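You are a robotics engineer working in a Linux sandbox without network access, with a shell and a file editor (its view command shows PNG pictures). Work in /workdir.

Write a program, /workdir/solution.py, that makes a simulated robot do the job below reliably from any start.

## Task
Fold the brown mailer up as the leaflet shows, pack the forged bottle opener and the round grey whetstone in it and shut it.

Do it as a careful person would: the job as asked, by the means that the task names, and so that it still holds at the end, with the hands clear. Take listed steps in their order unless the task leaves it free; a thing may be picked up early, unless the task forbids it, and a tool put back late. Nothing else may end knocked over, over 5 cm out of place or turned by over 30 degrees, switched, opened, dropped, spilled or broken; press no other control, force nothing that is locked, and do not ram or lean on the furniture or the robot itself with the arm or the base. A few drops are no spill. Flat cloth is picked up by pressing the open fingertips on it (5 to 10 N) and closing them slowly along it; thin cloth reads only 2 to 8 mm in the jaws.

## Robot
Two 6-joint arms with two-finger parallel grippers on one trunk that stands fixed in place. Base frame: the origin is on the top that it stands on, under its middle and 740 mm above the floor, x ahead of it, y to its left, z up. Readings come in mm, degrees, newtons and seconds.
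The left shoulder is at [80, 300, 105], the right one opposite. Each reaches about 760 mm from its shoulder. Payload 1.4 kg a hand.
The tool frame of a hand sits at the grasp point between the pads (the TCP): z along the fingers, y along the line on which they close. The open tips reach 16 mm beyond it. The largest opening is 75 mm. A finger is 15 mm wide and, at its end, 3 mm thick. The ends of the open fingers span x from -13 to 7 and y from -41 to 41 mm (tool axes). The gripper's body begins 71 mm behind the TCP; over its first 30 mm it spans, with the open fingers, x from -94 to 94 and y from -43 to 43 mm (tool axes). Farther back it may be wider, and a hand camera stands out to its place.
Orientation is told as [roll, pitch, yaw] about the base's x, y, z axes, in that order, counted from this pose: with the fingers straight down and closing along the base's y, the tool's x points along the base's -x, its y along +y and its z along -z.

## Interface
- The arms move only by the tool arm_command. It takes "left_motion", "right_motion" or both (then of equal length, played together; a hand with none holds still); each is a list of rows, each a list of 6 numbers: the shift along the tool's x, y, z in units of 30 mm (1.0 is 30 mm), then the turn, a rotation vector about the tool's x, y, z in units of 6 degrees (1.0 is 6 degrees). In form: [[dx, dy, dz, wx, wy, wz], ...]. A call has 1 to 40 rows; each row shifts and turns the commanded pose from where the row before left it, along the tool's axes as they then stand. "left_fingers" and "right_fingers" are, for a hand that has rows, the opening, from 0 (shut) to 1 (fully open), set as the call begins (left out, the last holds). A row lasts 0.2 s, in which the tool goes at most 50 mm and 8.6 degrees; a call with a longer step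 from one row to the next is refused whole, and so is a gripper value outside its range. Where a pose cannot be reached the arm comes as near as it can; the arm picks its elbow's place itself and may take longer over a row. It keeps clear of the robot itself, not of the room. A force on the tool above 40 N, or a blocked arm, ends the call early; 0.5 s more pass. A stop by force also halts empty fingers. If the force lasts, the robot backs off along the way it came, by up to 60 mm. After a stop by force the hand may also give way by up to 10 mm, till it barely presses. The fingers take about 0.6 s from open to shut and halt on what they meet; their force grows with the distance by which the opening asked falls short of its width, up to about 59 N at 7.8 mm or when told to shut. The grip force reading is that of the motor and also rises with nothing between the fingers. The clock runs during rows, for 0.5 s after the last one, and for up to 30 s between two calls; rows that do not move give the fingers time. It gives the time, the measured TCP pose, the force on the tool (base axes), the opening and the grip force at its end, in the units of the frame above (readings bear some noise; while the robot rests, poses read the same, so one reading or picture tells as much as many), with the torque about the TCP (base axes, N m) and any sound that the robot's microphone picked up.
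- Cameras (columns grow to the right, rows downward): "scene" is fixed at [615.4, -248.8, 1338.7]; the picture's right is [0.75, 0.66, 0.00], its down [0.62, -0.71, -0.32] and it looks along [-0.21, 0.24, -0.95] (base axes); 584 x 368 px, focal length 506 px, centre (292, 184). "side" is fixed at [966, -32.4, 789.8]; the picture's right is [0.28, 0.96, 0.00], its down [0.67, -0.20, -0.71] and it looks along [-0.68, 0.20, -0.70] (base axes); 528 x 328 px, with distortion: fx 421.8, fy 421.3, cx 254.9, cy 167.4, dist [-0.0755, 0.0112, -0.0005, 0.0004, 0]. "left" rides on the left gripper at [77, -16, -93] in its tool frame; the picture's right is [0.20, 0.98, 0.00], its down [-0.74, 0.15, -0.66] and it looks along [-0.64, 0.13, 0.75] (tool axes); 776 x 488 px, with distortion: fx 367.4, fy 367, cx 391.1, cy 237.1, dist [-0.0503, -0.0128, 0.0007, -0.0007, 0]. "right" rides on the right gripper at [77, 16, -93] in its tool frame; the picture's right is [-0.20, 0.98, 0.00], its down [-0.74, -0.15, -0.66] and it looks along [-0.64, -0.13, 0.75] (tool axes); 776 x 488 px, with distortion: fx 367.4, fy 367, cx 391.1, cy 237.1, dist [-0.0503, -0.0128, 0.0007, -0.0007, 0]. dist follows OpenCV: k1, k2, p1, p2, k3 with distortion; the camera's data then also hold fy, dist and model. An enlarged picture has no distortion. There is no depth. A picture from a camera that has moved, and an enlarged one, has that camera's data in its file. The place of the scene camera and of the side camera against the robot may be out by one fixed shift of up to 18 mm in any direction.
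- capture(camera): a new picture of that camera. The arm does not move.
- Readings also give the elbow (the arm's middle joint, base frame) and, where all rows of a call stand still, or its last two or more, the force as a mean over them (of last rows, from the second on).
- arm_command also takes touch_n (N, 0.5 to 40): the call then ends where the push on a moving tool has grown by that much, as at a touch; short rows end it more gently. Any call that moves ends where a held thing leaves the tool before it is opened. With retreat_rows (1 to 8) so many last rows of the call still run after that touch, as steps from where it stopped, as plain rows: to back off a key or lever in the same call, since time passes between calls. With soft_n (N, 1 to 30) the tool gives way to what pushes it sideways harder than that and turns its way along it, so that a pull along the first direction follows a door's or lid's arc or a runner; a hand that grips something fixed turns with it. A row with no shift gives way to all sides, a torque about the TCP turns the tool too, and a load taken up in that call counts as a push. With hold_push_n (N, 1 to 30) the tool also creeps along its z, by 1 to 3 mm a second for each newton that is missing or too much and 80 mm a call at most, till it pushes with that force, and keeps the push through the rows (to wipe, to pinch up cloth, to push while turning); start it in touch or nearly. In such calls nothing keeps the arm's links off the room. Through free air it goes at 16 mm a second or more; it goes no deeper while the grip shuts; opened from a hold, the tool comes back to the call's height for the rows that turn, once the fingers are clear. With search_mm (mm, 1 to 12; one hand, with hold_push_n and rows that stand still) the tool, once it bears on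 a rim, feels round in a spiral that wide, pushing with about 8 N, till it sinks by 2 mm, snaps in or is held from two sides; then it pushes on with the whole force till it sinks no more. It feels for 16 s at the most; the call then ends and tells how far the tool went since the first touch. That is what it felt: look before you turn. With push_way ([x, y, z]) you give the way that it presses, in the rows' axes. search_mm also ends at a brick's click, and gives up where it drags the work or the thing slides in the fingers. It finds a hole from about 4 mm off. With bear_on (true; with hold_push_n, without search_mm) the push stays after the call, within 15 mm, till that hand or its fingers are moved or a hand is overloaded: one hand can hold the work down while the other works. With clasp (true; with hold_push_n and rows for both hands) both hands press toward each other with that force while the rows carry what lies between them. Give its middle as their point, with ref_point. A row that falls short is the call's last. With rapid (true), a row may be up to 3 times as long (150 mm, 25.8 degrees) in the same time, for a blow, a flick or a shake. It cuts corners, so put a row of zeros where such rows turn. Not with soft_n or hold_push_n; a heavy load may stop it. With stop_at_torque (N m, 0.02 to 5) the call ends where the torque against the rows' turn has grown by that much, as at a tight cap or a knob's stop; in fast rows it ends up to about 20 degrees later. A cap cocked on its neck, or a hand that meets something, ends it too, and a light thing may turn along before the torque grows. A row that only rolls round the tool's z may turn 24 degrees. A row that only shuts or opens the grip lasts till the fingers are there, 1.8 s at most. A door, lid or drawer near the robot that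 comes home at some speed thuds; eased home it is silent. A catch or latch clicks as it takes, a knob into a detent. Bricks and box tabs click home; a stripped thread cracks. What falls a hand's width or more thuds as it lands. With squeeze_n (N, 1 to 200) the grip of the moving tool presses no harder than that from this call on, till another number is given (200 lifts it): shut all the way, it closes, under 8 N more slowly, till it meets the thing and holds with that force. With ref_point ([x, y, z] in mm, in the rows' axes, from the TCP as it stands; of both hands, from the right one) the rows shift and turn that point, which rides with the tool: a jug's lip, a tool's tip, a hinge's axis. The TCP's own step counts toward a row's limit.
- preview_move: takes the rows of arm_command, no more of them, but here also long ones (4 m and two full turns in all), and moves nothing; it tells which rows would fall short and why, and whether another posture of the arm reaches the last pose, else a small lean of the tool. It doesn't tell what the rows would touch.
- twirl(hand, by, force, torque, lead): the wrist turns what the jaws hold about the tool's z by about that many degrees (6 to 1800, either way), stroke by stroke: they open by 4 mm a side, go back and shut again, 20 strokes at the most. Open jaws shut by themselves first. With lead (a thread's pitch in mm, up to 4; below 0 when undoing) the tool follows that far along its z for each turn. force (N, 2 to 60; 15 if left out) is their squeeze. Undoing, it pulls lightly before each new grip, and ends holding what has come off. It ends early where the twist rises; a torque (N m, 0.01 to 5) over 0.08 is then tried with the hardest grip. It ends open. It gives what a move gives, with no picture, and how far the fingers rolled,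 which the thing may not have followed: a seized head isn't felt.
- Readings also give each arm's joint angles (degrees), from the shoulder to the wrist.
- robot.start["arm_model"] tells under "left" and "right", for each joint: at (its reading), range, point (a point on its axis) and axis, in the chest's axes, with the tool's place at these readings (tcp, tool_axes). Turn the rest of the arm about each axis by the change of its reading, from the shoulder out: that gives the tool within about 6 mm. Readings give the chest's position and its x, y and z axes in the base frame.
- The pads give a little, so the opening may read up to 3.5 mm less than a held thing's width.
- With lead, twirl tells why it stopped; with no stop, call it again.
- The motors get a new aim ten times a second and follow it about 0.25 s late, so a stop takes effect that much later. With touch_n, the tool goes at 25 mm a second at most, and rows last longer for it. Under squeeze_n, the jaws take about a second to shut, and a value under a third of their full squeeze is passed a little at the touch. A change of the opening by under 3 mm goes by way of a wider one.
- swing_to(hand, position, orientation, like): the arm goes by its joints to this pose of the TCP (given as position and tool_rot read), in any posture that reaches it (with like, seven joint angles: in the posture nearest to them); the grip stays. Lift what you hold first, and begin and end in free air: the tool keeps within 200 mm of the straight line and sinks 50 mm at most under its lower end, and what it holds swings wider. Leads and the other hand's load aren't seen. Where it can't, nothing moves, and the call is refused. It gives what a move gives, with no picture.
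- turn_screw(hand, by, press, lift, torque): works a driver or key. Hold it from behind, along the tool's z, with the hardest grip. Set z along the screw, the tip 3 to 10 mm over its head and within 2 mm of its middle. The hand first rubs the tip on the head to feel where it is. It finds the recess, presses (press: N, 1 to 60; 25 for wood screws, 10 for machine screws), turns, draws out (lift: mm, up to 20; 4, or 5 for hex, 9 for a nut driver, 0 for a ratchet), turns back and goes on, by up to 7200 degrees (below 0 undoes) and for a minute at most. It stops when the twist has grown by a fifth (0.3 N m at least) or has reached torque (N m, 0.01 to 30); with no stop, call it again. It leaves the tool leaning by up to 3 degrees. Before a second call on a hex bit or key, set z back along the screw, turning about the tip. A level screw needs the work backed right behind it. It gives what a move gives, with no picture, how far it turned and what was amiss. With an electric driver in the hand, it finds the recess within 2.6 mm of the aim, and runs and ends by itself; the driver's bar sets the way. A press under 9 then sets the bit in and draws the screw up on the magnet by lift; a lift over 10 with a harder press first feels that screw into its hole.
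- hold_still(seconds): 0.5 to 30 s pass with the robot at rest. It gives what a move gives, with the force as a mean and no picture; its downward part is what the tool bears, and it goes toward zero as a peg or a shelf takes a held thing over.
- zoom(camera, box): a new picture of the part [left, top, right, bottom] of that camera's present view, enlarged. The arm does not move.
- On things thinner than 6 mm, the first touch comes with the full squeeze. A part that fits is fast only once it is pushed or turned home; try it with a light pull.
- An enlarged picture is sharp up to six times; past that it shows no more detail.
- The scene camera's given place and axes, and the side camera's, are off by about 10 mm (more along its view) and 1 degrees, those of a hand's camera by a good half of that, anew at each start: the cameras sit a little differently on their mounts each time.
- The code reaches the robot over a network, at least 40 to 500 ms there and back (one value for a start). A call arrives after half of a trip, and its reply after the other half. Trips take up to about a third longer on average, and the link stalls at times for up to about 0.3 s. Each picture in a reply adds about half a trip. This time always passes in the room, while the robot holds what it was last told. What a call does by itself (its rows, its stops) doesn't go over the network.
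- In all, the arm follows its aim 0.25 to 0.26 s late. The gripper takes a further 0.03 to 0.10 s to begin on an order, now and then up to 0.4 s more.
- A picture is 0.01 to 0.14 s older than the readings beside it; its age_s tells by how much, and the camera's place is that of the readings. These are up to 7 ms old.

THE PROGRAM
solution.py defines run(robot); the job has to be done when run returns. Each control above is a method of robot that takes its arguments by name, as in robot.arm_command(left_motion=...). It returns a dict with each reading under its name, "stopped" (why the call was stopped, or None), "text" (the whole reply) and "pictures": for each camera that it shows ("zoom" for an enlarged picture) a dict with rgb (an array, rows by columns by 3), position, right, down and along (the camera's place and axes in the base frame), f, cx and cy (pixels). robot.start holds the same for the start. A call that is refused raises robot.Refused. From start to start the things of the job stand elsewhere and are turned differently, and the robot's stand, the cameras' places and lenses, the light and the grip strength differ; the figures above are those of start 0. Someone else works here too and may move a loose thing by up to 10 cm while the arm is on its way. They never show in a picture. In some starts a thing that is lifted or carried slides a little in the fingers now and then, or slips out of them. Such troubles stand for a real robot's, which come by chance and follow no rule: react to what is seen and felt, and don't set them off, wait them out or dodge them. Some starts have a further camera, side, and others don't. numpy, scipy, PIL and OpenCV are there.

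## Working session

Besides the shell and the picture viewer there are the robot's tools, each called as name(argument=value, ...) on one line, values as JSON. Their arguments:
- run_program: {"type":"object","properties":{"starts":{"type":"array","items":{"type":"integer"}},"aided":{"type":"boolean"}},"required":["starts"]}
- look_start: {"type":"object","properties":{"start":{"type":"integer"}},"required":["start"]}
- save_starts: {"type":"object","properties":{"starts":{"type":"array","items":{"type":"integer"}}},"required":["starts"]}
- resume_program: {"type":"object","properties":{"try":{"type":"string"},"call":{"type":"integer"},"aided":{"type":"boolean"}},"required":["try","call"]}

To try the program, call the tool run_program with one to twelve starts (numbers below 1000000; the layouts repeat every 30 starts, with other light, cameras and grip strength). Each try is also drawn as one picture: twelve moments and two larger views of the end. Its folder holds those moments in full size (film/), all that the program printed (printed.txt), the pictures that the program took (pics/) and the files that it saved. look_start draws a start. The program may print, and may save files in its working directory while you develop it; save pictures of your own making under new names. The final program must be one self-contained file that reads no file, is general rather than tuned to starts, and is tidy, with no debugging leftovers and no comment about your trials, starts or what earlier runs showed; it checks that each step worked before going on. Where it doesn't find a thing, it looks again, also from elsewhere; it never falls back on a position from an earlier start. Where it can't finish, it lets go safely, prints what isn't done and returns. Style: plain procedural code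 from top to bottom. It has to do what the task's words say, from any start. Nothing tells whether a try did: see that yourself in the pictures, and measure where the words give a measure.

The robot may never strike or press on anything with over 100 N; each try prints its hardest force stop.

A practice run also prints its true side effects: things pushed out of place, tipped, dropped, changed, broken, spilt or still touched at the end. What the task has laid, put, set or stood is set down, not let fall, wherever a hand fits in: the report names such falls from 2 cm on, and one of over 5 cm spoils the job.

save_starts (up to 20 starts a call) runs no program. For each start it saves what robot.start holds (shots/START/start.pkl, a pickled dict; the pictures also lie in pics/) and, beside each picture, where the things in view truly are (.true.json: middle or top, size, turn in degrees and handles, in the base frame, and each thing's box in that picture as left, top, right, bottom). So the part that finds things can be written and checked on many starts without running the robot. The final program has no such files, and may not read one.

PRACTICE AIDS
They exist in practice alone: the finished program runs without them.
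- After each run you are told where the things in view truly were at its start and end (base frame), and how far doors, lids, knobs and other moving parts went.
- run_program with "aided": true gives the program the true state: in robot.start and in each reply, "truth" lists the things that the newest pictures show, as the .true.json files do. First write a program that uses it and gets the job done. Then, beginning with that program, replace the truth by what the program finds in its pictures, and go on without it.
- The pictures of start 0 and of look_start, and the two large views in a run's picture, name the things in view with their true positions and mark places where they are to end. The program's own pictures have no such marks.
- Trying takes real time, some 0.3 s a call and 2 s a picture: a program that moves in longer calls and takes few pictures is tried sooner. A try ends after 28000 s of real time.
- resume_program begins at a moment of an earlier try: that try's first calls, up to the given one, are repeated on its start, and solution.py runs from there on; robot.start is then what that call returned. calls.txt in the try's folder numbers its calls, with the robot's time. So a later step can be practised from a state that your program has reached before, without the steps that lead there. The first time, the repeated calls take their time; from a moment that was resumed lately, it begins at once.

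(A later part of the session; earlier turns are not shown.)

```bash
cd /workdir; cat dev/sim.py dev/build.py dev/lid.sh dev/ll.sh dev/dbg.py dev/opt.py
```

```text
"""My own rough replica (measured sizes, guessed card law) for checking motions: sim.py [x y yaw] [fold=deg ...]"""
import sys,os,time,pickle,numpy as np,cv2,mujoco
from scipy.spatial.transform import Rotation as Ro
from scipy.spatial import ConvexHull
os.chdir('/workdir/tmp'); G={}
exec(compile(open(os.environ.get('SOL','/workdir/solution.py')).read(),'solution','exec'),G)
PANELS,NAMES,SIDE,FINGER,forward,inverse=[G[k] for k in('PANELS','NAMES','SIDE','FINGER','forward','inverse')]
sys.path.insert(0,'/workdir/dev'); import selfc; MARGIN=selfc.make(G)
R0=np.diag([-1.,1,-1]); MU=float(os.environ.get('MU',1.2)); KC=float(os.environ.get('KC',.7)); MT=float(os.environ.get('MT',.33))
def f(v): return ' '.join('%.6g'%x for x in np.ravel(v))
def bx(x0,x1,y0,y1,z0,z1): return np.array([(x,y,z) for x in(x0,x1) for y in(y0,y1) for z in(z0,z1)],float)
def cyl(a,b,r,n=10):
    a,b=np.array(a,float),np.array(b,float); d=(b-a)/np.linalg.norm(b-a); u=np.cross(d,[.3,.5,.8]); u/=np.linalg.norm(u); v=np.cross(d,u)
    return np.array([p+r*(np.cos(t)*u+np.sin(t)*v) for p in(a,b) for t in np.arange(n)*2*np.pi/n])
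GEO={}; assets=[]
def geom(name,P,col,extra=''):
    GEO[name]=(P,col); assets.append(f'<mesh name="{name}" vertex="{f(P/1000)}"/>'); return f'<geom name="{name}" type="mesh" mesh="{name}" {extra}/>'
def inert(m,p=(0,0,0),i=1e-3): return f'<inertial mass="{m}" pos="{f(p)}" diaginertia="{i} {i} {i}"/>'
def arm(h):
    s=SIDE[h]; c=(90,90,100) if s>0 else (110,90,70); E=f'contype="{2 if s>0 else 4}" conaffinity="{13 if s>0 else 11}" priority="1" friction="{MU} .005 .0001"'
    fl=np.radians([.33,.75,.5,.33,.5,.5])*[80,80,80,10,10,10]; dm=[5,5,5,1,1,1]
    J=lambda i,ax:f'<joint name="{h}{i}" axis="{f(ax)}" damping="{dm[i]}" frictionloss="{fl[i]}" armature="{.03 if i<3 else .005}" solreffriction=".004 1" solimpfriction=".99 .999 .001"/>'
    fo=252.24*np.array([-np.sin(np.radians(13.76)),0,np.cos(np.radians(13.76))]); fing=''
    for sd in(-1,1):
        S=G['finger_points'](0,sd); gs=''.join(geom(f'{h} finger{sd} {i}',np.r_[S[i],S[i+1]],c,E) for i in range(len(S)-1))+geom(f'{h} finger{sd} root',bx(-85,10,0,sd*26,-71,-57),c,E)
        fing+=f'<body name="{h}f{sd}" gravcomp="1">{inert(.07,i=1e-4)}<joint name="{h}f{sd}" type="slide" axis="0 {sd} 0" range="0 .0375" damping="30" armature=".3" solreflimit=".004 1"/>{gs}</body>'
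    hand=geom(h+' rail',bx(-94,10,-43,43,-92,-71),c,E)+geom(h+' motor',cyl((-44,0,-90),(-44,0,-195),30),c,E)+geom(h+' camera',bx(70,104,-16*s-17,-16*s+17,-122,-86),c,E)+geom(h+' stalk',cyl((-20,0,-122),(80,-16*s,-112),9,6),c,E)
    return f'''<body gravcomp="1" pos="{f([.06,.3*s,.105])}">{inert(.5)}{J(0,(0,0,-s))}{geom(h+' base',cyl((0,0,-100),(0,0,35),50),c,'contype="0" conaffinity="9"')}
<body gravcomp="1" pos=".02 0 0">{inert(1.4,(0,0,.13),.01)}{J(1,(0,1,0))}{geom(h+' upper',cyl((0,0,0),(0,0,290),40),(200,200,200),E)}
<body gravcomp="1" pos="0 0 .264">{inert(1,fo/2000,.006)}{J(2,(0,1,0))}{geom(h+' fore',cyl((-50,0,0),fo*1.1,33),(200,200,200),E)}
<body gravcomp="1" pos="{f(fo/1000)}">{inert(.45,(0,0,.05))}{J(3,(0,1,0))}{geom(h+' wrist',cyl((0,0,-20),(0,0,74),36),c,E)}{geom(h+' wrist motor',cyl((-100,0,74),(30,0,74),30),c,E)}
<body gravcomp="1" pos="0 0 .074">{inert(.35)}{J(4,(-s,0,0))}
<body gravcomp="1">{inert(.1)}{J(5,(0,0,-s))}<body name="{h}" gravcomp="1" pos=".0441 0 .1659">{inert(.6,(-.03,0,-.1))}{hand}{fing}</body></body></body></body></body></body></body>'''
def panel(n,origin):
    par,(px,py),(dx,dy),out=PANELS[n]; o=np.array([px,py,1.5]) if par else np.array([0,0,1.5]); out=np.array(out,float)
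    P=np.array([(x,y,z) for x,y in out for z in(0,3)])-o; a=ConvexHull(out).volume
    j=f'<joint name="{n}" axis="{dy} {-dx} 0" stiffness="{KC*hl(n)/1000}" damping="{.06*KC*hl(n)/1000}" armature="2e-5" frictionloss="{.13*KC*hl(n)/1000}" range="-12 {175 if n[-4:-1] in ("ear","ing") or n=="tuck" else 140}" solreffriction=".004 1" solimpfriction=".99 .999 .001" solreflimit=".004 1"/>' if par else '<freejoint name="box"/>'
    col=(215,165,110) if n[:3] in('bas','lid','out') else (225,140,90) if 'ear' in n or 'wing' in n else (195,170,120)
    if not par: j+='<geom name="sole" type="box" size=".0983 .054 .0016" mass="1e-4" contype="0" conaffinity="8"/>'
    return f'<body name="{n}" pos="{f((o-origin)/1000)}">{j}{geom(n,P,col,f"""mass="{a*8e-7}" contype="1" conaffinity="15" """)}'+''.join(panel(k,o) for k in NAMES if PANELS[k][0]==n)+'</body>'
def hl(n): return {'fro':190,'bac':190,'lid':175,'tuc':165,'out':105,'top':99,'inn':98,'win':92}[n[:3]] if 'ear' not in n else 53
THINGS=[('opener',bx(-66,66,-9,9,-8.5,8.5),(50,50,50)),('stone',cyl((0,0,-8.5),(0,0,8.5),27.5,14),(170,170,170))]
body=arm('left')+arm('right')+panel('base',np.zeros(3))+''.join(f'<body name="{n}" pos="{-.3} {.2*i-.1} .009"><freejoint name="{n}"/>{geom(n,P,c,"""mass=".1" contype="1" conaffinity="15" """)}</body>' for i,(n,P,c) in enumerate(THINGS))
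post=geom('post',cyl((10,0,4),(10,0,25),55),(60,60,90),'contype="8" conaffinity="7"')+geom('pole',cyl((10,0,25),(10,0,700),16),(60,60,90),'contype="8" conaffinity="7"')
act=''.join(f'<position name="{h}{i}" joint="{h}{i}" kp="{80 if i<3 else 10}"/>' for h in SIDE for i in range(6))+''.join(f'<position name="{h}f" joint="{h}f1" kp="30000" forcerange="-100 100"/>' for h in SIDE)
ex=''.join(f'<exclude body1="{a}" body2="{b}"/>' for t in'+-' for a,b in(('outer'+t,'inner'+t),('base','inner'+t)))
m=mujoco.MjModel.from_xml_string(f'''<mujoco><option timestep=".002" integrator="implicitfast" cone="elliptic" impratio="10"/><default><geom friction="{MT} .005 .0001" solref=".004 1" solimp=".95 .99 .001"/></default>
<asset>{''.join(assets)}</asset><worldbody><geom name="table" type="plane" size="2 2 .1" contype="8" conaffinity="7"/>{post}{body}</worldbody><contact>{ex}</contact>
<equality>{''.join(f'<joint joint1="{h}f1" joint2="{h}f-1" solref=".004 1" solimp=".99 .999 .001"/>' for h in SIDE)}</equality><actuator>{act}</actuator></mujoco>''')
d=mujoco.MjData(m); QA={h:[m.joint(f'{h}{i}').qposadr[0] for i in range(6)] for h in SIDE}; HI=[m.joint(n).qposadr[0] for n in NAMES[1:]]
FACES={}
for n,(P,c) in GEO.items():
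    H=ConvexHull(P); F={}
    for s_,e in zip(H.simplices,H.equations): F.setdefault(tuple(np.round(e,3)),set()).update(s_)
    FACES[n]=[(np.array(e[:3]),list(i)) for e,i in F.items()]
def render(eye,at,size=(400,280),span=420,label=''):
    eye,at=np.array(eye,float),np.array(at,float); a=at-eye; D=np.linalg.norm(a); a/=D; r=np.cross(a,[0,0,1]); r/=np.linalg.norm(r); M=np.stack([r,np.cross(a,r),a]); W,H=size; fo=W*D/span
    im=np.full((H,W,3),235,np.uint8); Z=np.zeros((H,W))
    for n,(P,c) in GEO.items():
        b=m.geom(n).bodyid[0]; R=d.xmat[b].reshape(3,3); Q=(P@R.T+d.xpos[b]*1000-eye)@M.T
        if Q[:,2].min()<50: continue
        U=Q[:,:2]/Q[:,2:]*fo+[W/2,H/2]
        for nn,i in FACES[n]:
            N=M@R@nn; k=N@Q[i[0]]
            if k>=0: continue
            x0,y0=np.maximum(U[i].min(0).astype(int)-1,0); x1,y1=np.minimum(U[i].max(0).astype(int)+2,[W,H])
            if x1<=x0 or y1<=y0: continue
            mk=np.zeros((y1-y0,x1-x0),np.uint8); hull=cv2.convexHull(np.round((U[i]-[x0,y0])*16).astype(np.int32)); cv2.fillConvexPoly(mk,hull,1,8,4); cv2.polylines(mk,[hull],True,2,1,8,4)
            iz=np.minimum((N[0]*(np.arange(x0,x1)-W/2)[None]/fo+N[1]*(np.arange(y0,y1)-H/2)[:,None]/fo+N[2])/k,1/Q[i,2].min())
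            ok=(mk>0)&(iz>Z[y0:y1,x0:x1]); Z[y0:y1,x0:x1][ok]=iz[ok]; sh=.65+.35*abs((R@nn)@[.3,.4,.87])
            im[y0:y1,x0:x1][ok]=(np.array(c[::-1])*sh*np.where(mk[ok]==2,.6,1)[:,None]).astype(np.uint8)
    cv2.putText(im,label,(4,16),0,.5,(0,0,200),1); return im
class Sim:
    class Refused(Exception): pass
    def __init__(s,box,folds={}):
        s.cmd={}; s.open={h:.0375 for h in SIDE}; s.sq={h:59 for h in SIDE}; f0=np.array([folds.get(n,0.) for n in NAMES[1:]]); s.rest=np.maximum(f0-7,0); s.shots=[]; s.latched={}; s.hits={}
        for h in SIDE:
            q=np.array([0,24.8,75,80,90,0.]); d.qpos[QA[h]]=np.radians(q-[0,0,0,0,90,0]); s.cmd[h]=forward(h,q)
            for sd in(1,-1): d.joint(f'{h}f{sd}').qpos=.0375
        s.q={h:d.qpos[QA[h]].copy() for h in SIDE}; d.qpos[HI]=np.radians(f0)
        d.joint('box').qpos=[box[0]/1000,box[1]/1000,.0015,np.cos(np.radians(box[2]/2)),0,0,np.sin(np.radians(box[2]/2))]; mujoco.mj_forward(m,d); s.start=s.reply()
    def folds(s): return dict(zip(NAMES[1:],np.degrees(d.qpos[HI])))
    def box(s): R=d.body('base').xmat.reshape(3,3); return np.r_[d.body('base').xpos[:2]*1000,np.degrees(np.arctan2(R[1,0],R[0,0]))],np.degrees(np.arccos(min(R[2,2],1)))
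    def reply(s):
        r={'time':d.time,'stopped':None,'text':'','pictures':{}}
        for h in SIDE:
            r[h+'_position']=d.body(h).xpos*1000; r[h+'_tool_rot']=Ro.from_matrix(d.body(h).xmat.reshape(3,3)@R0).as_euler('xyz',degrees=True)
            r[h+'_joint angles']=np.insert(np.degrees(d.qpos[QA[h]])+[0,0,0,0,90,0],2,0); r[h+'_width']=round(max(d.joint(h+'f1').qpos[0]*2000,0),1); r[h+'_grip_force']=0
        b,t=s.box(); F=s.folds()
        r['truth']=[{'name':'brown mailer','centre':[*b[:2],round(d.body('base').xpos[2]*1000)],'yaw':b[2],'tilt':round(t)}]+[{'name':k,'now':F[v]} for k,v in G['TN'].items()]
        return r
    def tick(s,goal):
        for h in SIDE:
            s.q[h]+=(goal[h]-s.q[h])*.12; i=m.actuator(h+'0').id; d.ctrl[i:i+6]=s.q[h]; a=m.actuator(h+'f'); c=d.ctrl[a.id] if d.time else .0375
            d.ctrl[a.id]=c+np.clip((s.open[h] or -.004)-c,-.0012,.0012); a.forcerange=[-2*s.sq[h],100]
        th=np.degrees(d.qpos[HI]); want=.6*th-8; s.rest=np.maximum(s.rest,want*.8); s.rest+=np.maximum(want-s.rest,0)*.02/3
        for t in'+-':
            ii=[NAMES.index(k+t)-1 for k in('outer','top','inner')]; P=d.body('inner'+t); e=d.body('base').xmat.reshape(3,3).T@(P.xpos+P.xmat.reshape(3,3)@[float(t+'.0564'),0,0]-d.body('base').xpos)*1000
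            if t not in s.latched and abs(e[0])>89 and abs(e[0])<96 and e[2]<4.5 and th[ii[2]]>40:
                s.latched[t]=ii; G['print']('   SIM click',t)
                for i in ii: m.joint(NAMES[i+1]).stiffness=5
        if len(s.latched)==2:
            s.latched['tray']=[i for i,n in enumerate(NAMES[1:]) if n[:3] not in('lid','tuc','win')]
            for i in s.latched['tray']: j=m.joint(NAMES[i+1]); j.stiffness=20; j.damping=.3; j.armature=2e-3; m.geom(NAMES[i+1]).contype=0; m.geom(NAMES[i+1]).conaffinity=7
            m.geom('base').contype=0; m.geom('base').conaffinity=7
        for ii in s.latched.values(): s.rest[ii]=90
        m.qpos_spring[HI]=np.radians(s.rest); mujoco.mj_step(m,d,10)
        for i,c in enumerate(d.contact):
            a,b=m.geom(c.geom1).name,m.geom(c.geom2).name; ra,rb=a.startswith(('left','right')),b.startswith(('left','right'))
            if ra or rb:
                if not ra: a,b=b,a
                F=np.zeros(6); mujoco.mj_contactForce(m,d,i,F)
                if F[0]>.05: k=(a,b); s.hits[k]=max(s.hits.get(k,0),F[0])
    def run(s,T):
        goal={h:np.radians(inverse(h,*s.cmd[h])[0]-[0,0,0,0,90,0]) for h in SIDE}; old=getattr(s,'goal',goal); n=int(round(T/.02))
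        for i in range(n): s.tick({h:old[h]+(goal[h]-old[h])*min((i+1)/10,1) for h in SIDE})
        s.goal=goal
    def arm_command(s,**k):
        s.hits={}; s.run(.2); worst=(99,'')
        for h in SIDE:
            if h+'_fingers' in k: s.open[h]=k[h+'_fingers']*.0375
            if 'squeeze_n' in k and h+'_motion' in k: s.sq[h]=min(k['squeeze_n'],59)
        for i in range(len(k.get('left_motion') or k['right_motion'])):
            for h in SIDE:
                if h+'_motion' in k: r=np.array(k[h+'_motion'][i]); p,R=s.cmd[h]; s.cmd[h]=(p+R@r[:3]*30,R@Ro.from_rotvec(np.radians(r[3:]*6)).as_matrix())
            s.run(.2); worst=min(worst,MARGIN(*[inverse(h,*s.cmd[h])[0] for h in SIDE]))
        if worst[0]<15: G['print']('   SIM SELF %.0f %s'%worst)
        s.run(.7 if 'squeeze_n' not in k else 2)
        bad={f'{a}/{b}':round(float(v),1) for(a,b),v in s.hits.items() if 'finger' not in a or b.startswith(('left','right','po')) or (b=='table' and a[-1]!='0') or os.environ.get('ALL')}
        if bad: G['print']('   SIM HIT',bad)
        return s.reply()
    def hold_still(s,seconds): s.run(seconds); return s.reply()
    def capture(s,camera): s.run(.2); return {'text':''}
    def shot(s,label,eye=(250,-600,450),at=(0,0,50),span=480):
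        b,_=s.box(); B=G['spin']((0,0,1),b[2]); c=np.r_[b[:2],0]; s.shots.append(render(c+B@eye,c+B@at,span=span,label=str(label)))
def look(h,loose=None,**k):
    G['call']('capture',camera=h); st=G['state']; st['belief'][:3]=S.box()[0]+rng.normal(0,NOISE,3)*[1,1,.3]; F=S.folds()
    st['folds']={**st['folds'],**{n:F[n]+rng.normal(0,NOISE*2) for n in loose or {}}}; return {'good':200,'share':.8}
if __name__=='__main__':
    a=[x for x in sys.argv[1:] if '=' not in x]; NOISE=float(os.environ.get('NOISE',0)); rng=np.random.default_rng(int(os.environ.get('SEED',0)))
    F={}
    for x in sys.argv[1:]:
        if '=' in x: k,v=x.split('='); F.update({n:float(v) for n in NAMES if n==k or n[:-1]==k.replace('_',' ') or n==k.replace('_',' ')})
    S=Sim([float(x) for x in a],F); G.update(look=look,picture=lambda c:None,find_blank=lambda *a:(S.box()[0],.8),find_mount=lambda h:True,shot=S.shot,BLOB=None,SIM=S,dump=lambda:0); t=time.time(); G['run'](S)
    print(open('log.txt').read(),'sim %.0f s, real %.0f s'%(d.time,time.time()-t))
    if S.shots:
        c=3 if len(S.shots)<=9 else 4; I=S.shots+[S.shots[0]*0]*(-len(S.shots)%c); cv2.imwrite('s.png',np.vstack([np.hstack(I[i:i+c]) for i in range(0,len(I),c)]))
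"""build.py EXPERIMENT [RUN:CALL|RUN:MARK ...]: assembles a development solution.py"""
import sys,base64,zlib,os,pickle,glob,re
parts=['model','fit','arm','see']+[p for p in('find','job','fold','pack') if os.path.exists(f'/workdir/dev/{p}.py')]+['dbg',sys.argv[1]]
s=''.join(open(f'/workdir/dev/{p}.py').read() for p in parts); B=[]
for a in sys.argv[2:]:
    r,c=a.split(':')
    for d in sorted(glob.glob(f'/workdir/runs/{int(r):03d}_*' if r.isdigit() else '/workdir/runs/'+r)):
        m=[c] if c.isdigit() else re.findall(r'MARK %s (\d+)'%c,open(d+'/log.txt').read())
        if not m: continue
        L=[l for l in pickle.load(open(d+'/log.pkl','rb')) if l[0]<=int(m[-1])]; T={}
        for l in L:
            for t in l[2].get('truth') or []: T[t['name'].replace('brown mailer ','')]=dict(t,n=l[0])
        R=L[-1][3]['reply']; print(os.path.basename(d),'call',L[-1][0],L[-1][1])
        B.append((list(map(float,[*R['left_elbow'],*R['right_elbow'],*R['left_position'],*R['right_position']])),base64.b64encode(zlib.compress(pickle.dumps((L[-1][0],L[-1][3],T)))).decode()))
s+='\nBLOB=%r\n'%B
s+='''
def run(robot):
    try:
        if BLOB:
            R=robot.start; k=np.r_[R['left_elbow'],R['right_elbow'],R['left_position'],R['right_position']] if 'left_elbow' in R else 0
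            restore(robot,min(BLOB,key=lambda b:np.abs(np.array(b[0])-k).sum())[1])
        else: begin(robot); _note(robot.start)
        trial()
    except Exception:
        import traceback; print(traceback.format_exc()[-700:])
    dump()
'''
open('/workdir/solution.py','w').write(s)
#!/bin/bash
# lid.sh EXPERIMENT [x y yaw] [folds]: replica from a finished tray
e=$1; shift; cd /workdir; python3 dev/build.py $e; python3 dev/sim.py ${1:-238} ${2:-0} ${3:--90} front=90 back=90 front_ear=90 back_ear=90 outer=90 top=90 inner=90 "${@:4}" | sed -E 's/ ~?(outer|top|inner|fe|be|front|back).?=[-0-9]+//g' | grep -v "SIM click" | cut -c1-220
#!/bin/bash
# lid-phase logs without the tray's folds
W=400 /workdir/dev/logs.sh "$@" | sed -E 's/ ~?(outer|top|inner|fe|be|front|back).?=[-0-9]+( |$)/ /g; s/ ~?(outer|top|inner|fe|be|front|back).?=[-0-9]+( |$)/ /g; s/ ~?(outer|top|inner|fe|be|front).?=[-0-9]+//g; s/ ~[a-z]+[-+]?=[-0-9]+//g; s/ +/ /g' | cut -c1-200


# ---- development only ----
import builtins, pickle, copy, base64, zlib, time as _time
np.set_printoptions(precision=1, suppress=True, linewidth=220)
_LOG = open('log.txt', 'w'); _D = {'n': 0, 'log': [], 'truth': {}, 'looks': 0}
def print(*a): builtins.print(*a, file=_LOG, flush=True)
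def _note(r):
    for t in r.get('truth') or []: _D['truth'][t['name'].replace('brown mailer ', '')] = dict(t, n=_D['n'])
_call = call
def call(name, **a):
    r = _call(name, **a); _D['n'] += 1; _note(r)
    rem = [l for l in r['text'].split('\n') if l and not l.startswith(('time', 'left_', 'right_', 'chest', 'left joints', 'right joints'))] if name == 'arm_command' else []
    if rem: print('   REMARK', _D['n'], rem)
    _D['log'].append([_D['n'], name, {k: v for k, v in r.items() if k != 'pictures'}, snap()])
    if len(_D['log']) % 10 == 0: dump()
    return r
def snap(): return copy.deepcopy({k: v for k, v in state.items() if k != 'robot'} | {'reply': {k: v for k, v in state['reply'].items() if k not in ('pictures', 'truth', 'arm_model')}})
def dump(): pickle.dump(_D['log'], open('log.pkl', 'wb'))
TN = {'front wall': 'front', 'back wall': 'back', 'lid': 'lid', 'tuck flap': 'tuck'}
for _s, _t in (('right', '+'), ('left', '-')):
    for _a, _b in (('outer wall', 'outer'), ('wall top', 'top'), ('inner wall', 'inner'), ('front ear', 'front ear'), ('back ear', 'back ear'), ('lid wing', 'wing')):
        TN[_s + ' ' + _a] = _b + _t
def true_folds(): return {TN[k]: t['now'] for k, t in _D['truth'].items() if k in TN}
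def true_box(): b = _D['truth']['brown mailer']; return np.array([*b['centre'][:2], b['yaw']])
def say(tag='', *hands):
    out = [tag, '#%d' % _D['n'], 't%.0f' % state['reply']['time']]
    for h in hands:
        p, r = hand_pose(h); out += [h[0].upper(), p.round().astype(int), 'w%.0f' % width(h), 'off', (p - hand_goal(h)).round().astype(int)]
    if 'brown mailer' in _D['truth']:
        b = _D['truth']['brown mailer']
        out += ['| box', true_box().astype(int), b['centre'][2], b['tilt'], ' '.join('%s%s=%.0f' % ('' if t['n'] == _D['n'] else '~', TN[k].replace('front ear', 'fe').replace('back ear', 'be'), t['now']) for k, t in _D['truth'].items() if k in TN and abs(t['now']) > 0.9)]
    print(*out)
def mark(name): _D['log'][-1][3] = snap(); print('MARK', name, _D['n']); dump()
def restore(robot, blob):
    _D['n'], s, _D['truth'] = pickle.loads(zlib.decompress(base64.b64decode(blob))); state.update(s); state['robot'] = robot
_look = look
def look(hand, *a, **k):
    fit = _look(hand, *a, **k)
    _D['log'][-1][3] = snap()
    if fit is None: print('   look', hand, _D['n'], 'FAILED'); return None
    im = fit['camera']['rgb'][:, :, ::-1].copy()
    for u, g in zip(*fit['marks']): cv2.circle(im, (int(round(u[0] * 16)), int(round(u[1] * 16))), 18, (0, 255, 0) if g else (0, 0, 255), -1, cv2.LINE_AA, 4)
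    cv2.putText(im, '%d %s' % (_D['n'], hand), (5, 24), 0, 0.8, (0, 255, 255), 2); cv2.imwrite('fit_%03d.jpg' % _D['n'], im)
    loose = (a[0] if a else k.get('loose')) or {}
    print('   look', hand, _D['n'], 'good', fit['good'], '%.2f' % fit['share'], 'chg', fit['change'][:6], 'box', state['belief'][:3], 'dq', offsets(hand), ' '.join('%s=%.0f(%.0f)' % (n, fit['folds'][n], s) for n, s in zip(loose, fit['sd'][6:])))
    return fit
def shot(*a, **k): pass
def force(h):
    q = joints_now(h); dq = state['goal'][h] + state['extra'][h] - q
    return box_frame()[1].T @ np.linalg.lstsq(np.degrees(jacobian(h, q, TIP)[:3]).T[:5] / STIFFNESS[:5, None], np.radians(dq)[:5], rcond=None)[0]
def fine(t):
    F = true_folds()
    if 'top' + t in F: print('       ', ' '.join('%s=%.1f' % (k, F[k + t]) for k in ('outer', 'top', 'inner')), 'grip', state['reply'][HAND[1 if t == '+' else -1] + '_grip_force'], state['reply'][HAND[1 if t == '+' else -1] + '_width'])
"""search for hand orientations (right hand; the left is its mirror)"""
exec(open('/workdir/dev/clear.py').read())
import sys; sys.path.insert(0,'/workdir/dev'); import selfc; M=selfc.make(globals())
from scipy.optimize import differential_evolution
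_P={}
def pts(w):
    if w not in _P:
        H=hand_points('right',w); rng=np.random.default_rng(0); P=[];L=[]
        for k,v in H.items():
            n={'f':450,'r':350,'m':120,'c':160}[k[0]]; v=v[rng.permutation(len(v))[:n]] if k[0]!='f' else np.r_[v[v[:,2]>-20][::3],v[v[:,2]<=-20][rng.permutation((v[:,2]<=-20).sum())[:n]]]
            P.append(v); L+=[k]*len(v)
        _P[w]=np.vstack(P),np.array(L)
    return _P[w]
def qof(hand,place,A,point=TIP):
    c,F=box_frame(); return inverse(hand,c+F@(place-A@point),F@A)
def rate(st,A,other=None,why=False):
    P,L=pts(st.get('w',0)); point=st.get('point',TIP); Q=(P-point)@A.T+st['at']; s=16-P[:,2]; need=1+.11*s; ok=s>=st.get('skip',12); out={}
    if 'T' not in st: st['T']=panel_frames(st['folds'])
    T,S=st['T']; i=np.argmin((Q[:,2]/need)[ok]); out[L[ok][i]+'/table']=(Q[:,2]/need)[ok][i]; hits=0
    for j,n in enumerate(NAMES):
        if n in st.get('free',()): continue
        q=(Q-S[j])@T[j]; m=ok&(abs(q[:,2]-1.5)<1.5+2*need)&inside(n,q[:,:2],30)
        if n in st.get('pads',()): m&=np.char.str_len(L)!=3; m|=ok&(L=='cam')&(abs(q[:,2]-1.5)<30)
        if m.any():
            r=pdist(n,q[m])/need[m]; i=r.argmin(); hits+=(r<.5).sum(); out[L[m][i]+'/'+n]=r[i]
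    q,room=qof('right',st['at'],A,point); out['reach']=room/6; m=M(np.array(ALOFT,float) if other is None else other,q); out['self '+m[1]]=m[0]/12
    if why: return ' '.join('%s=%.1f'%kv for kv in sorted(out.items(),key=lambda t:t[1])[:3])
    v=np.minimum(list(out.values()),2); return v.min()-.003*hits+.03*(v-2).sum()
def search(stations,other=None,vary=False,bounds=((-20,62),(-45,30),(-90,150)),iters=18):
    ts=np.linspace(0,1,len(stations))
    def ori(x,t): return posed(1,*(x[:3]+t*(x[3:]-x[:3]) if vary else x))
    f=lambda x:-min(rate(st,ori(x,t),other) for st,t in zip(stations,ts))+(1e-3*abs(x[3:]-x[:3]).sum() if vary else 0)
    r=differential_evolution(f,list(bounds)*(2 if vary else 1),popsize=10,maxiter=iters,seed=1,polish=False,tol=0); print('best %.2f'%-r.fun,r.x.round())
    for st,t in zip(stations,ts): print('   ',st['at'],rate(st,ori(r.x,t),other,True))
    return r.x
def mirror_q(at,A,point=TIP): return qof('right',np.array(at,float),A,point)[0]
def face(name,folds,x,y,off=3): state['folds']={}; return on_panel(name,folds,x,y,off)[0]
```

```bash
cd /workdir; ls; ls -d tries/* 2>/dev/null | tail -5; ls start0 start0/pics; ls shots | head -40; cat dev/find.py dev/fit.py
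```

```text
dev
pics
runs
shots
solution.py
start0
tmp
start0:
pics

start0/pics:
000_left.json
000_left.png
000_right.json
000_right.png
000_scene.json
000_scene.png
000_side.json
000_side.png
0
10
12
13
14
15
16
17
18
19
2
20
21
22
23
24
25
26
27
28
3
30
31
35
4
41
6
7
8
9


CARD_TINT = np.array([0.12, 0.17])


def robot_mask(pic, skip=None):
    """Where the robot stands in a picture."""
    limbs = [([10, 0, 0], [10, 0, 50], 55), ([10, 0, 0], [10, 0, 1000], 25)]
    for hand, s in SIDE.items():
        place, axes = forward(hand, joints_now(hand))
        foot, elbow, wrist = np.array([60, 300 * s, 0]), state["reply"][hand + "_elbow"], place - axes @ TOOL
        limbs += [(foot - [0, 70, 0], foot + [0, 70, 0], 45), (foot, foot + 130 * UP, 55), (foot + 105 * UP, elbow, 45)]
        if hand != skip:
            limbs += [(elbow, wrist, 55), (wrist, place - 80 * axes[:, 2], 75), (wrist, place, 45), (wrist, place + axes @ [87, 0, -105], 25)]
    mask = np.zeros(pic["rgb"].shape[:2], np.uint8)
    for a, b, radius in limbs:
        for (u, v), depth in zip(*project(pic, np.linspace(a, b, 24))):
            if depth > 100 and max(abs(u), abs(v)) < 3000:
                cv2.circle(mask, (int(u), int(v)), int(pic["f"] * radius / depth), 1, -1)
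    return mask


def picture(camera):
    """A new picture with its camera in the base frame, and with a mask of the robot."""
    if camera not in SIDE:
        pic = call("capture", camera=camera)["pictures"][camera]
        return {**pic, "mask": robot_mask(pic)}
    pic = tool_view(camera)
    place, axes = forward(camera, joints_now(camera) + offsets(camera))
    pic = {**moved(pic, axes, place, np.zeros(3)), "mask": finger_mask(pic, width(camera))}
    pic["mask"] |= robot_mask(pic, camera)
    return pic


def from_above(pic, centre, half, cell, height):
    """A picture laid out on a level plane round a place: its tints, and where they are valid."""
    steps = np.arange(-int(half / cell), int(half / cell) + 1) * cell
    x, y = np.meshgrid(centre[0] + steps, centre[1] + steps)
    points = np.stack([x, y, np.full(x.shape, height)], -1)
    uv, depth = project(pic, points)
    rows, columns = pic["mask"].shape
    valid = (depth > 30) & (uv[..., 0] > 1) & (uv[..., 0] < columns - 2) & (uv[..., 1] > 1) & (uv[..., 1] < rows - 2)
    valid &= np.linalg.norm(points - pic["position"], axis=-1) < 4 * pic["position"][2]
    uv = np.clip(uv, -10, 2000)
    return sample(tint(cv2.GaussianBlur(pic["rgb"], (0, 0), 0.7)), uv), valid & (sample(pic["mask"], uv) == 0)


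def best_match(evidence, shape, centre, cell, yaws):
    """The place, turn and score at which a stencil fits a map of evidence best."""
    middle, best = (len(shape) - 1) / 2, (-np.inf, None)
    for yaw in yaws:
        stencil = cv2.warpAffine(shape, cv2.getRotationMatrix2D((middle, middle), -float(yaw), 1), shape.shape)
        scores = cv2.matchTemplate(evidence.astype(np.float32), stencil, cv2.TM_CCORR)
        _, score, _, at = cv2.minMaxLoc(scores)
        if score > best[0]:
            best = score, np.r_[centre[:2] + (np.array(at) - (len(scores) - 1) / 2) * cell, yaw]
    return best[1], best[0] / np.abs(shape).sum()


def find_blank(pic, centre, reach, yaws):
    """The flat mailer's place and turn near a place, from its colour against the table, and how well it fits."""
    cell, half = 5.0, 300
    steps = np.arange(-half, half + 1, cell)
    grid = np.stack(np.meshgrid(steps, steps), -1)
    card = np.any([inside(name, grid, 1.0) for name in NAMES], 0).astype(np.uint8)
    shape = card * np.where(cv2.erode(card, np.ones((13, 13))), 0.3, 1.0) - (cv2.dilate(card, np.ones((13, 13))) - card)
    colour, valid = from_above(pic, centre, half + reach, cell, CARD)
    if valid.sum() < 300:
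        return None, 0.0
    bright = valid & (colour[..., 0] > np.percentile(colour[valid, 0], 85) - 0.45)
    counts = np.histogram2d(*colour[bright, 1:].T, bins=100, range=[[-0.3, 0.7]] * 2)[0]
    counts, (da, db) = cv2.GaussianBlur(counts, (0, 0), 2), np.round(CARD_TINT * 100).astype(int)
    pairs = counts[:-da, :-db] * counts[da:, db:]
    brown = np.array(np.unravel_index(pairs.argmax(), pairs.shape)) / 100 - 0.295 + CARD_TINT
    like = np.clip(3 - np.linalg.norm(colour[..., 1:] - brown, axis=-1) / 0.036, -1, 1)
    like[colour[..., 0] < np.median(colour[bright, 0]) - 0.8] = -0.3
    return best_match(like * valid, shape.astype(np.float32), np.array(centre, float), cell, yaws)


EDGES = edge_samples(4.0)


def hidden(eye, points, own, turns, shifts):
    """Which points (box frame) lie behind some panel other than their own."""
    out = np.zeros(len(points), bool)
    for i, name in enumerate(NAMES):
        e, p = (eye - shifts[i]) @ turns[i], (points - shifts[i]) @ turns[i]
        for level in (0.4, CARD - 0.4):
            t = (level - e[2]) / np.where(np.abs(p[:, 2] - e[2]) < 1e-6, 1e-6, p[:, 2] - e[2])
            hit = e[:2] + t[:, None] * (p[:, :2] - e[:2])
            out |= (own != i) & (t > 0) & (t < 1) & inside(name, hit, 0.3) & (np.abs(p[:, 2] - level) > 2)
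    return out


def outlines(eye, folds):
    """The edges that show from a place: panel, point and outward normal in the flat cut, and kind
    (0 a rim, 1 a flat crease, 2 a bent one)."""
    panel, xy, normal, beyond = EDGES
    turns, shifts = panel_frames(folds)
    eyes = np.einsum("nji,nj->ni", turns, eye - shifts)
    inner = eyes[:, 2] > CARD / 2
    bend = np.array([folds.get(name, 0.0) for name in NAMES])[np.maximum(panel, beyond)] * (beyond >= 0)
    mitre = CARD / 2 * np.tan(np.radians(np.minimum(bend, 100)) / 2) * np.where(inner[panel], -1, 1)
    near = np.c_[xy + normal * mitre[:, None], CARD * inner[panel]]
    alike = inner[panel] == inner[beyond]
    kind = np.where((beyond >= 0) & alike, 1 + (np.abs(bend) > 20), 0)
    keep = (beyond < 0) | alike | ~inner[panel]
    sight = eyes[panel] - near
    thick = (beyond < 0) & (np.sum(sight[:, :2] * normal, 1) > 0.3 * np.linalg.norm(sight, axis=1))
    far = near * [1, 1, -1] + [0, 0, CARD]
    panel, flat, normal, kind = (np.concatenate([a[keep], b[thick]]) for a, b in ((panel, panel), (near, far), (normal, normal), (kind, kind)))
    shown = ~hidden(eye, np.einsum("nij,nj->ni", turns[panel], flat) + shifts[panel], panel, turns, shifts)
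    return panel[shown], flat[shown], normal[shown], kind[shown]


def fit_edges(pic, colour, block, folds, keys, about, spread, x, reaches):
    """Draws the model onto the nearest edges; x holds the camera's turn and shift and the changes of the named folds."""
    height, width = colour.shape[:2]

    def guess(x):
        turn = Rotation.from_rotvec(np.radians(x[:3])).as_matrix()
        return moved(pic, turn, x[3:6], about), {**folds, **{k: folds.get(k, 0) + d for k, d in zip(keys, x[6:])}}

    def place(x, flat, index):
        cam, f = guess(x)
        turns, shifts = panel_frames(f)
        return project(cam, np.einsum("nij,nj->ni", turns[index], flat) + shifts[index])

    brown = None
    for reach in reaches:
        cam, f = guess(x)
        panel, flat, normal, kind = outlines(cam["position"], f)
        uv, depth = place(x, flat, panel)
        along = place(x, flat + np.c_[-normal[:, 1], normal[:, 0], 0 * depth], panel)[0] - uv
        inward = place(x, flat - np.c_[normal, 0 * depth], panel)[0] - uv
        across = np.stack([along[:, 1], -along[:, 0]], 1) / (np.linalg.norm(along, axis=1)[:, None] + 1e-9)
        across *= -np.sign(np.sum(across * inward, 1))[:, None]
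        scale = -np.sum(across * inward, 1)
        ok = (depth > 30) & (uv[:, 0] > 3) & (uv[:, 0] < width - 4) & (uv[:, 1] > 3) & (uv[:, 1] < height - 4)
        ok &= (scale > 0.05 * pic["f"] / np.maximum(depth, 1)) & (sample(block, np.clip(uv, -9, 2000)[None])[0] == 0)
        if ok.sum() < 12:
            return None
        index, flat, uv, across, scale, kind = panel[ok], flat[ok], uv[ok], across[ok], scale[ok], kind[ok, None]
        steps = np.arange(-reach - 8, reach + 8.1, 1.0)
        line = sample(colour, uv[:, None] + across[:, None] * steps[None, :, None])
        if brown is None or reach < 20:
            within = sample(colour, (uv - across * np.minimum(8 * scale, 25)[:, None])[None])[0]
            warm = within[within[:, 1] > 0.02]
            if len(warm) < 8:
                return None
            warm = warm[warm[:, 1] + warm[:, 2] >= np.percentile(warm[:, 1] + warm[:, 2], 40)]
            brown = np.median(warm, 0)
        like = np.clip(1.3 - np.hypot((line[..., 1] - brown[1]) / 0.16, (line[..., 2] - brown[2]) / 0.22), 0, 1)
        like *= np.clip((line[..., 0] - brown[0] + 1.3) / 0.4, 0, 1)
        n = 2 * reach + 1

        def mean(a, lo, hi):
            return np.mean([a[:, 8 + k:8 + k + n] for k in range(lo, hi + 1)], 0)

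        wide = 7 if reach > 15 else 3
        card_in, card_out = mean(like, -wide, -1), mean(like, 1, wide)
        jump = mean(line, 1, 1) - mean(line, -1, -1)
        sharp = np.sqrt(jump[..., 0] ** 2 + 2 * jump[..., 1] ** 2 + 2 * jump[..., 2] ** 2)
        valley = np.minimum(mean(line[..., 0], -8, -5), mean(line[..., 0], 5, 8)) - mean(line[..., 0], -1, 1)
        rim = np.clip(card_in - card_out, 0, 1) if reach > 15 else np.minimum(sharp * 4, 1 + sharp / 4) * card_in
        crease = np.where(kind == 2, np.minimum(sharp * 6, 1 + sharp / 4), np.clip(valley * 12, 0, 2)) * card_in * card_out
        score, offsets = np.where(kind == 0, rim, crease), steps[8:8 + n]
        best = np.argmax(score * np.exp(-0.5 * (offsets / reach) ** 2), 1)
        rows = np.arange(len(best))
        a, b, c = (score[rows, np.clip(best + k, 0, n - 1)] for k in (-1, 0, 1))
        found = offsets[best] + np.clip(0.5 * (a - c) / np.minimum(a - 2 * b + c, -1e-6), -0.5, 0.5)
        weight = np.clip((b - 0.2) / 0.5, 0, 1) * (best > 0) * (best < n - 1) * np.where(kind[:, 0] == 0, 1.0, 0.25)
        target = uv + across * found[:, None]
        for tight in (0.6, 0.35, 0.25):
            now = place(x, flat, index)[0]
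            miss = np.sum((target - now) * across, 1)
            slope = np.stack([np.sum((place(x + 0.05 * e, flat, index)[0] - now) * across, 1) / 0.05 for e in np.eye(len(x))], 1)
            noise = max(tight * reach, 1.0)
            w = weight / (1 + (miss / noise) ** 2) ** 2 / (2.5 * noise) ** 2
            info = slope.T @ (slope * w[:, None]) + np.diag(1 / spread ** 2)
            x = x + np.linalg.solve(info, slope.T @ (w * miss) - x / spread ** 2)
    cam, f = guess(x)
    good = (np.abs(miss) < 1.5) & (weight > 0.1)
    return {"camera": cam, "folds": f, "change": x, "cover": np.linalg.inv(info), "sd": np.sqrt(np.diag(np.linalg.inv(info))), "good": int(good.sum()),
            "merit": good.sum() - 0.3 * (~good).sum() - 2 * np.sum((x / spread) ** 2), "share": good.mean(), "seen": np.bincount(index, minlength=len(NAMES)),
            "hits": np.bincount(index[good], minlength=len(NAMES)), "marks": (now, good)}


def fit_view(pic, folds, loose, turn_sd, shift_sd, about, reaches, block):
    """Fits a camera (given in the box's frame) and the loose folds {name: spread} to a picture, from several first guesses."""
    colour = tint(cv2.GaussianBlur(pic["rgb"], (0, 0), 0.8))
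    spread = np.concatenate([np.broadcast_to(turn_sd, 3), np.broadcast_to(shift_sd, 3), list(loose.values())])
    fits, steps = [], np.diag(spread)

    def attempt(x, reaches):
        fit = fit_edges(pic, colour, block, folds, list(loose), about, spread, x, reaches)
        fits.extend([fit] if fit else [])
        return max(fits, key=lambda fit: fit["merit"], default=None)

    best = attempt(0 * spread, reaches)
    if best is None or best["share"] < 0.8:
        for step in (steps[3], -steps[3], steps[4], -steps[4]):
            best = attempt(step, reaches)
    if best is not None and best["share"] < 0.8:
        for step in np.r_[steps[6:], -steps[6:]]:
            best = attempt(best["change"] + step, (12, 6, 4, 3))
    return best
```

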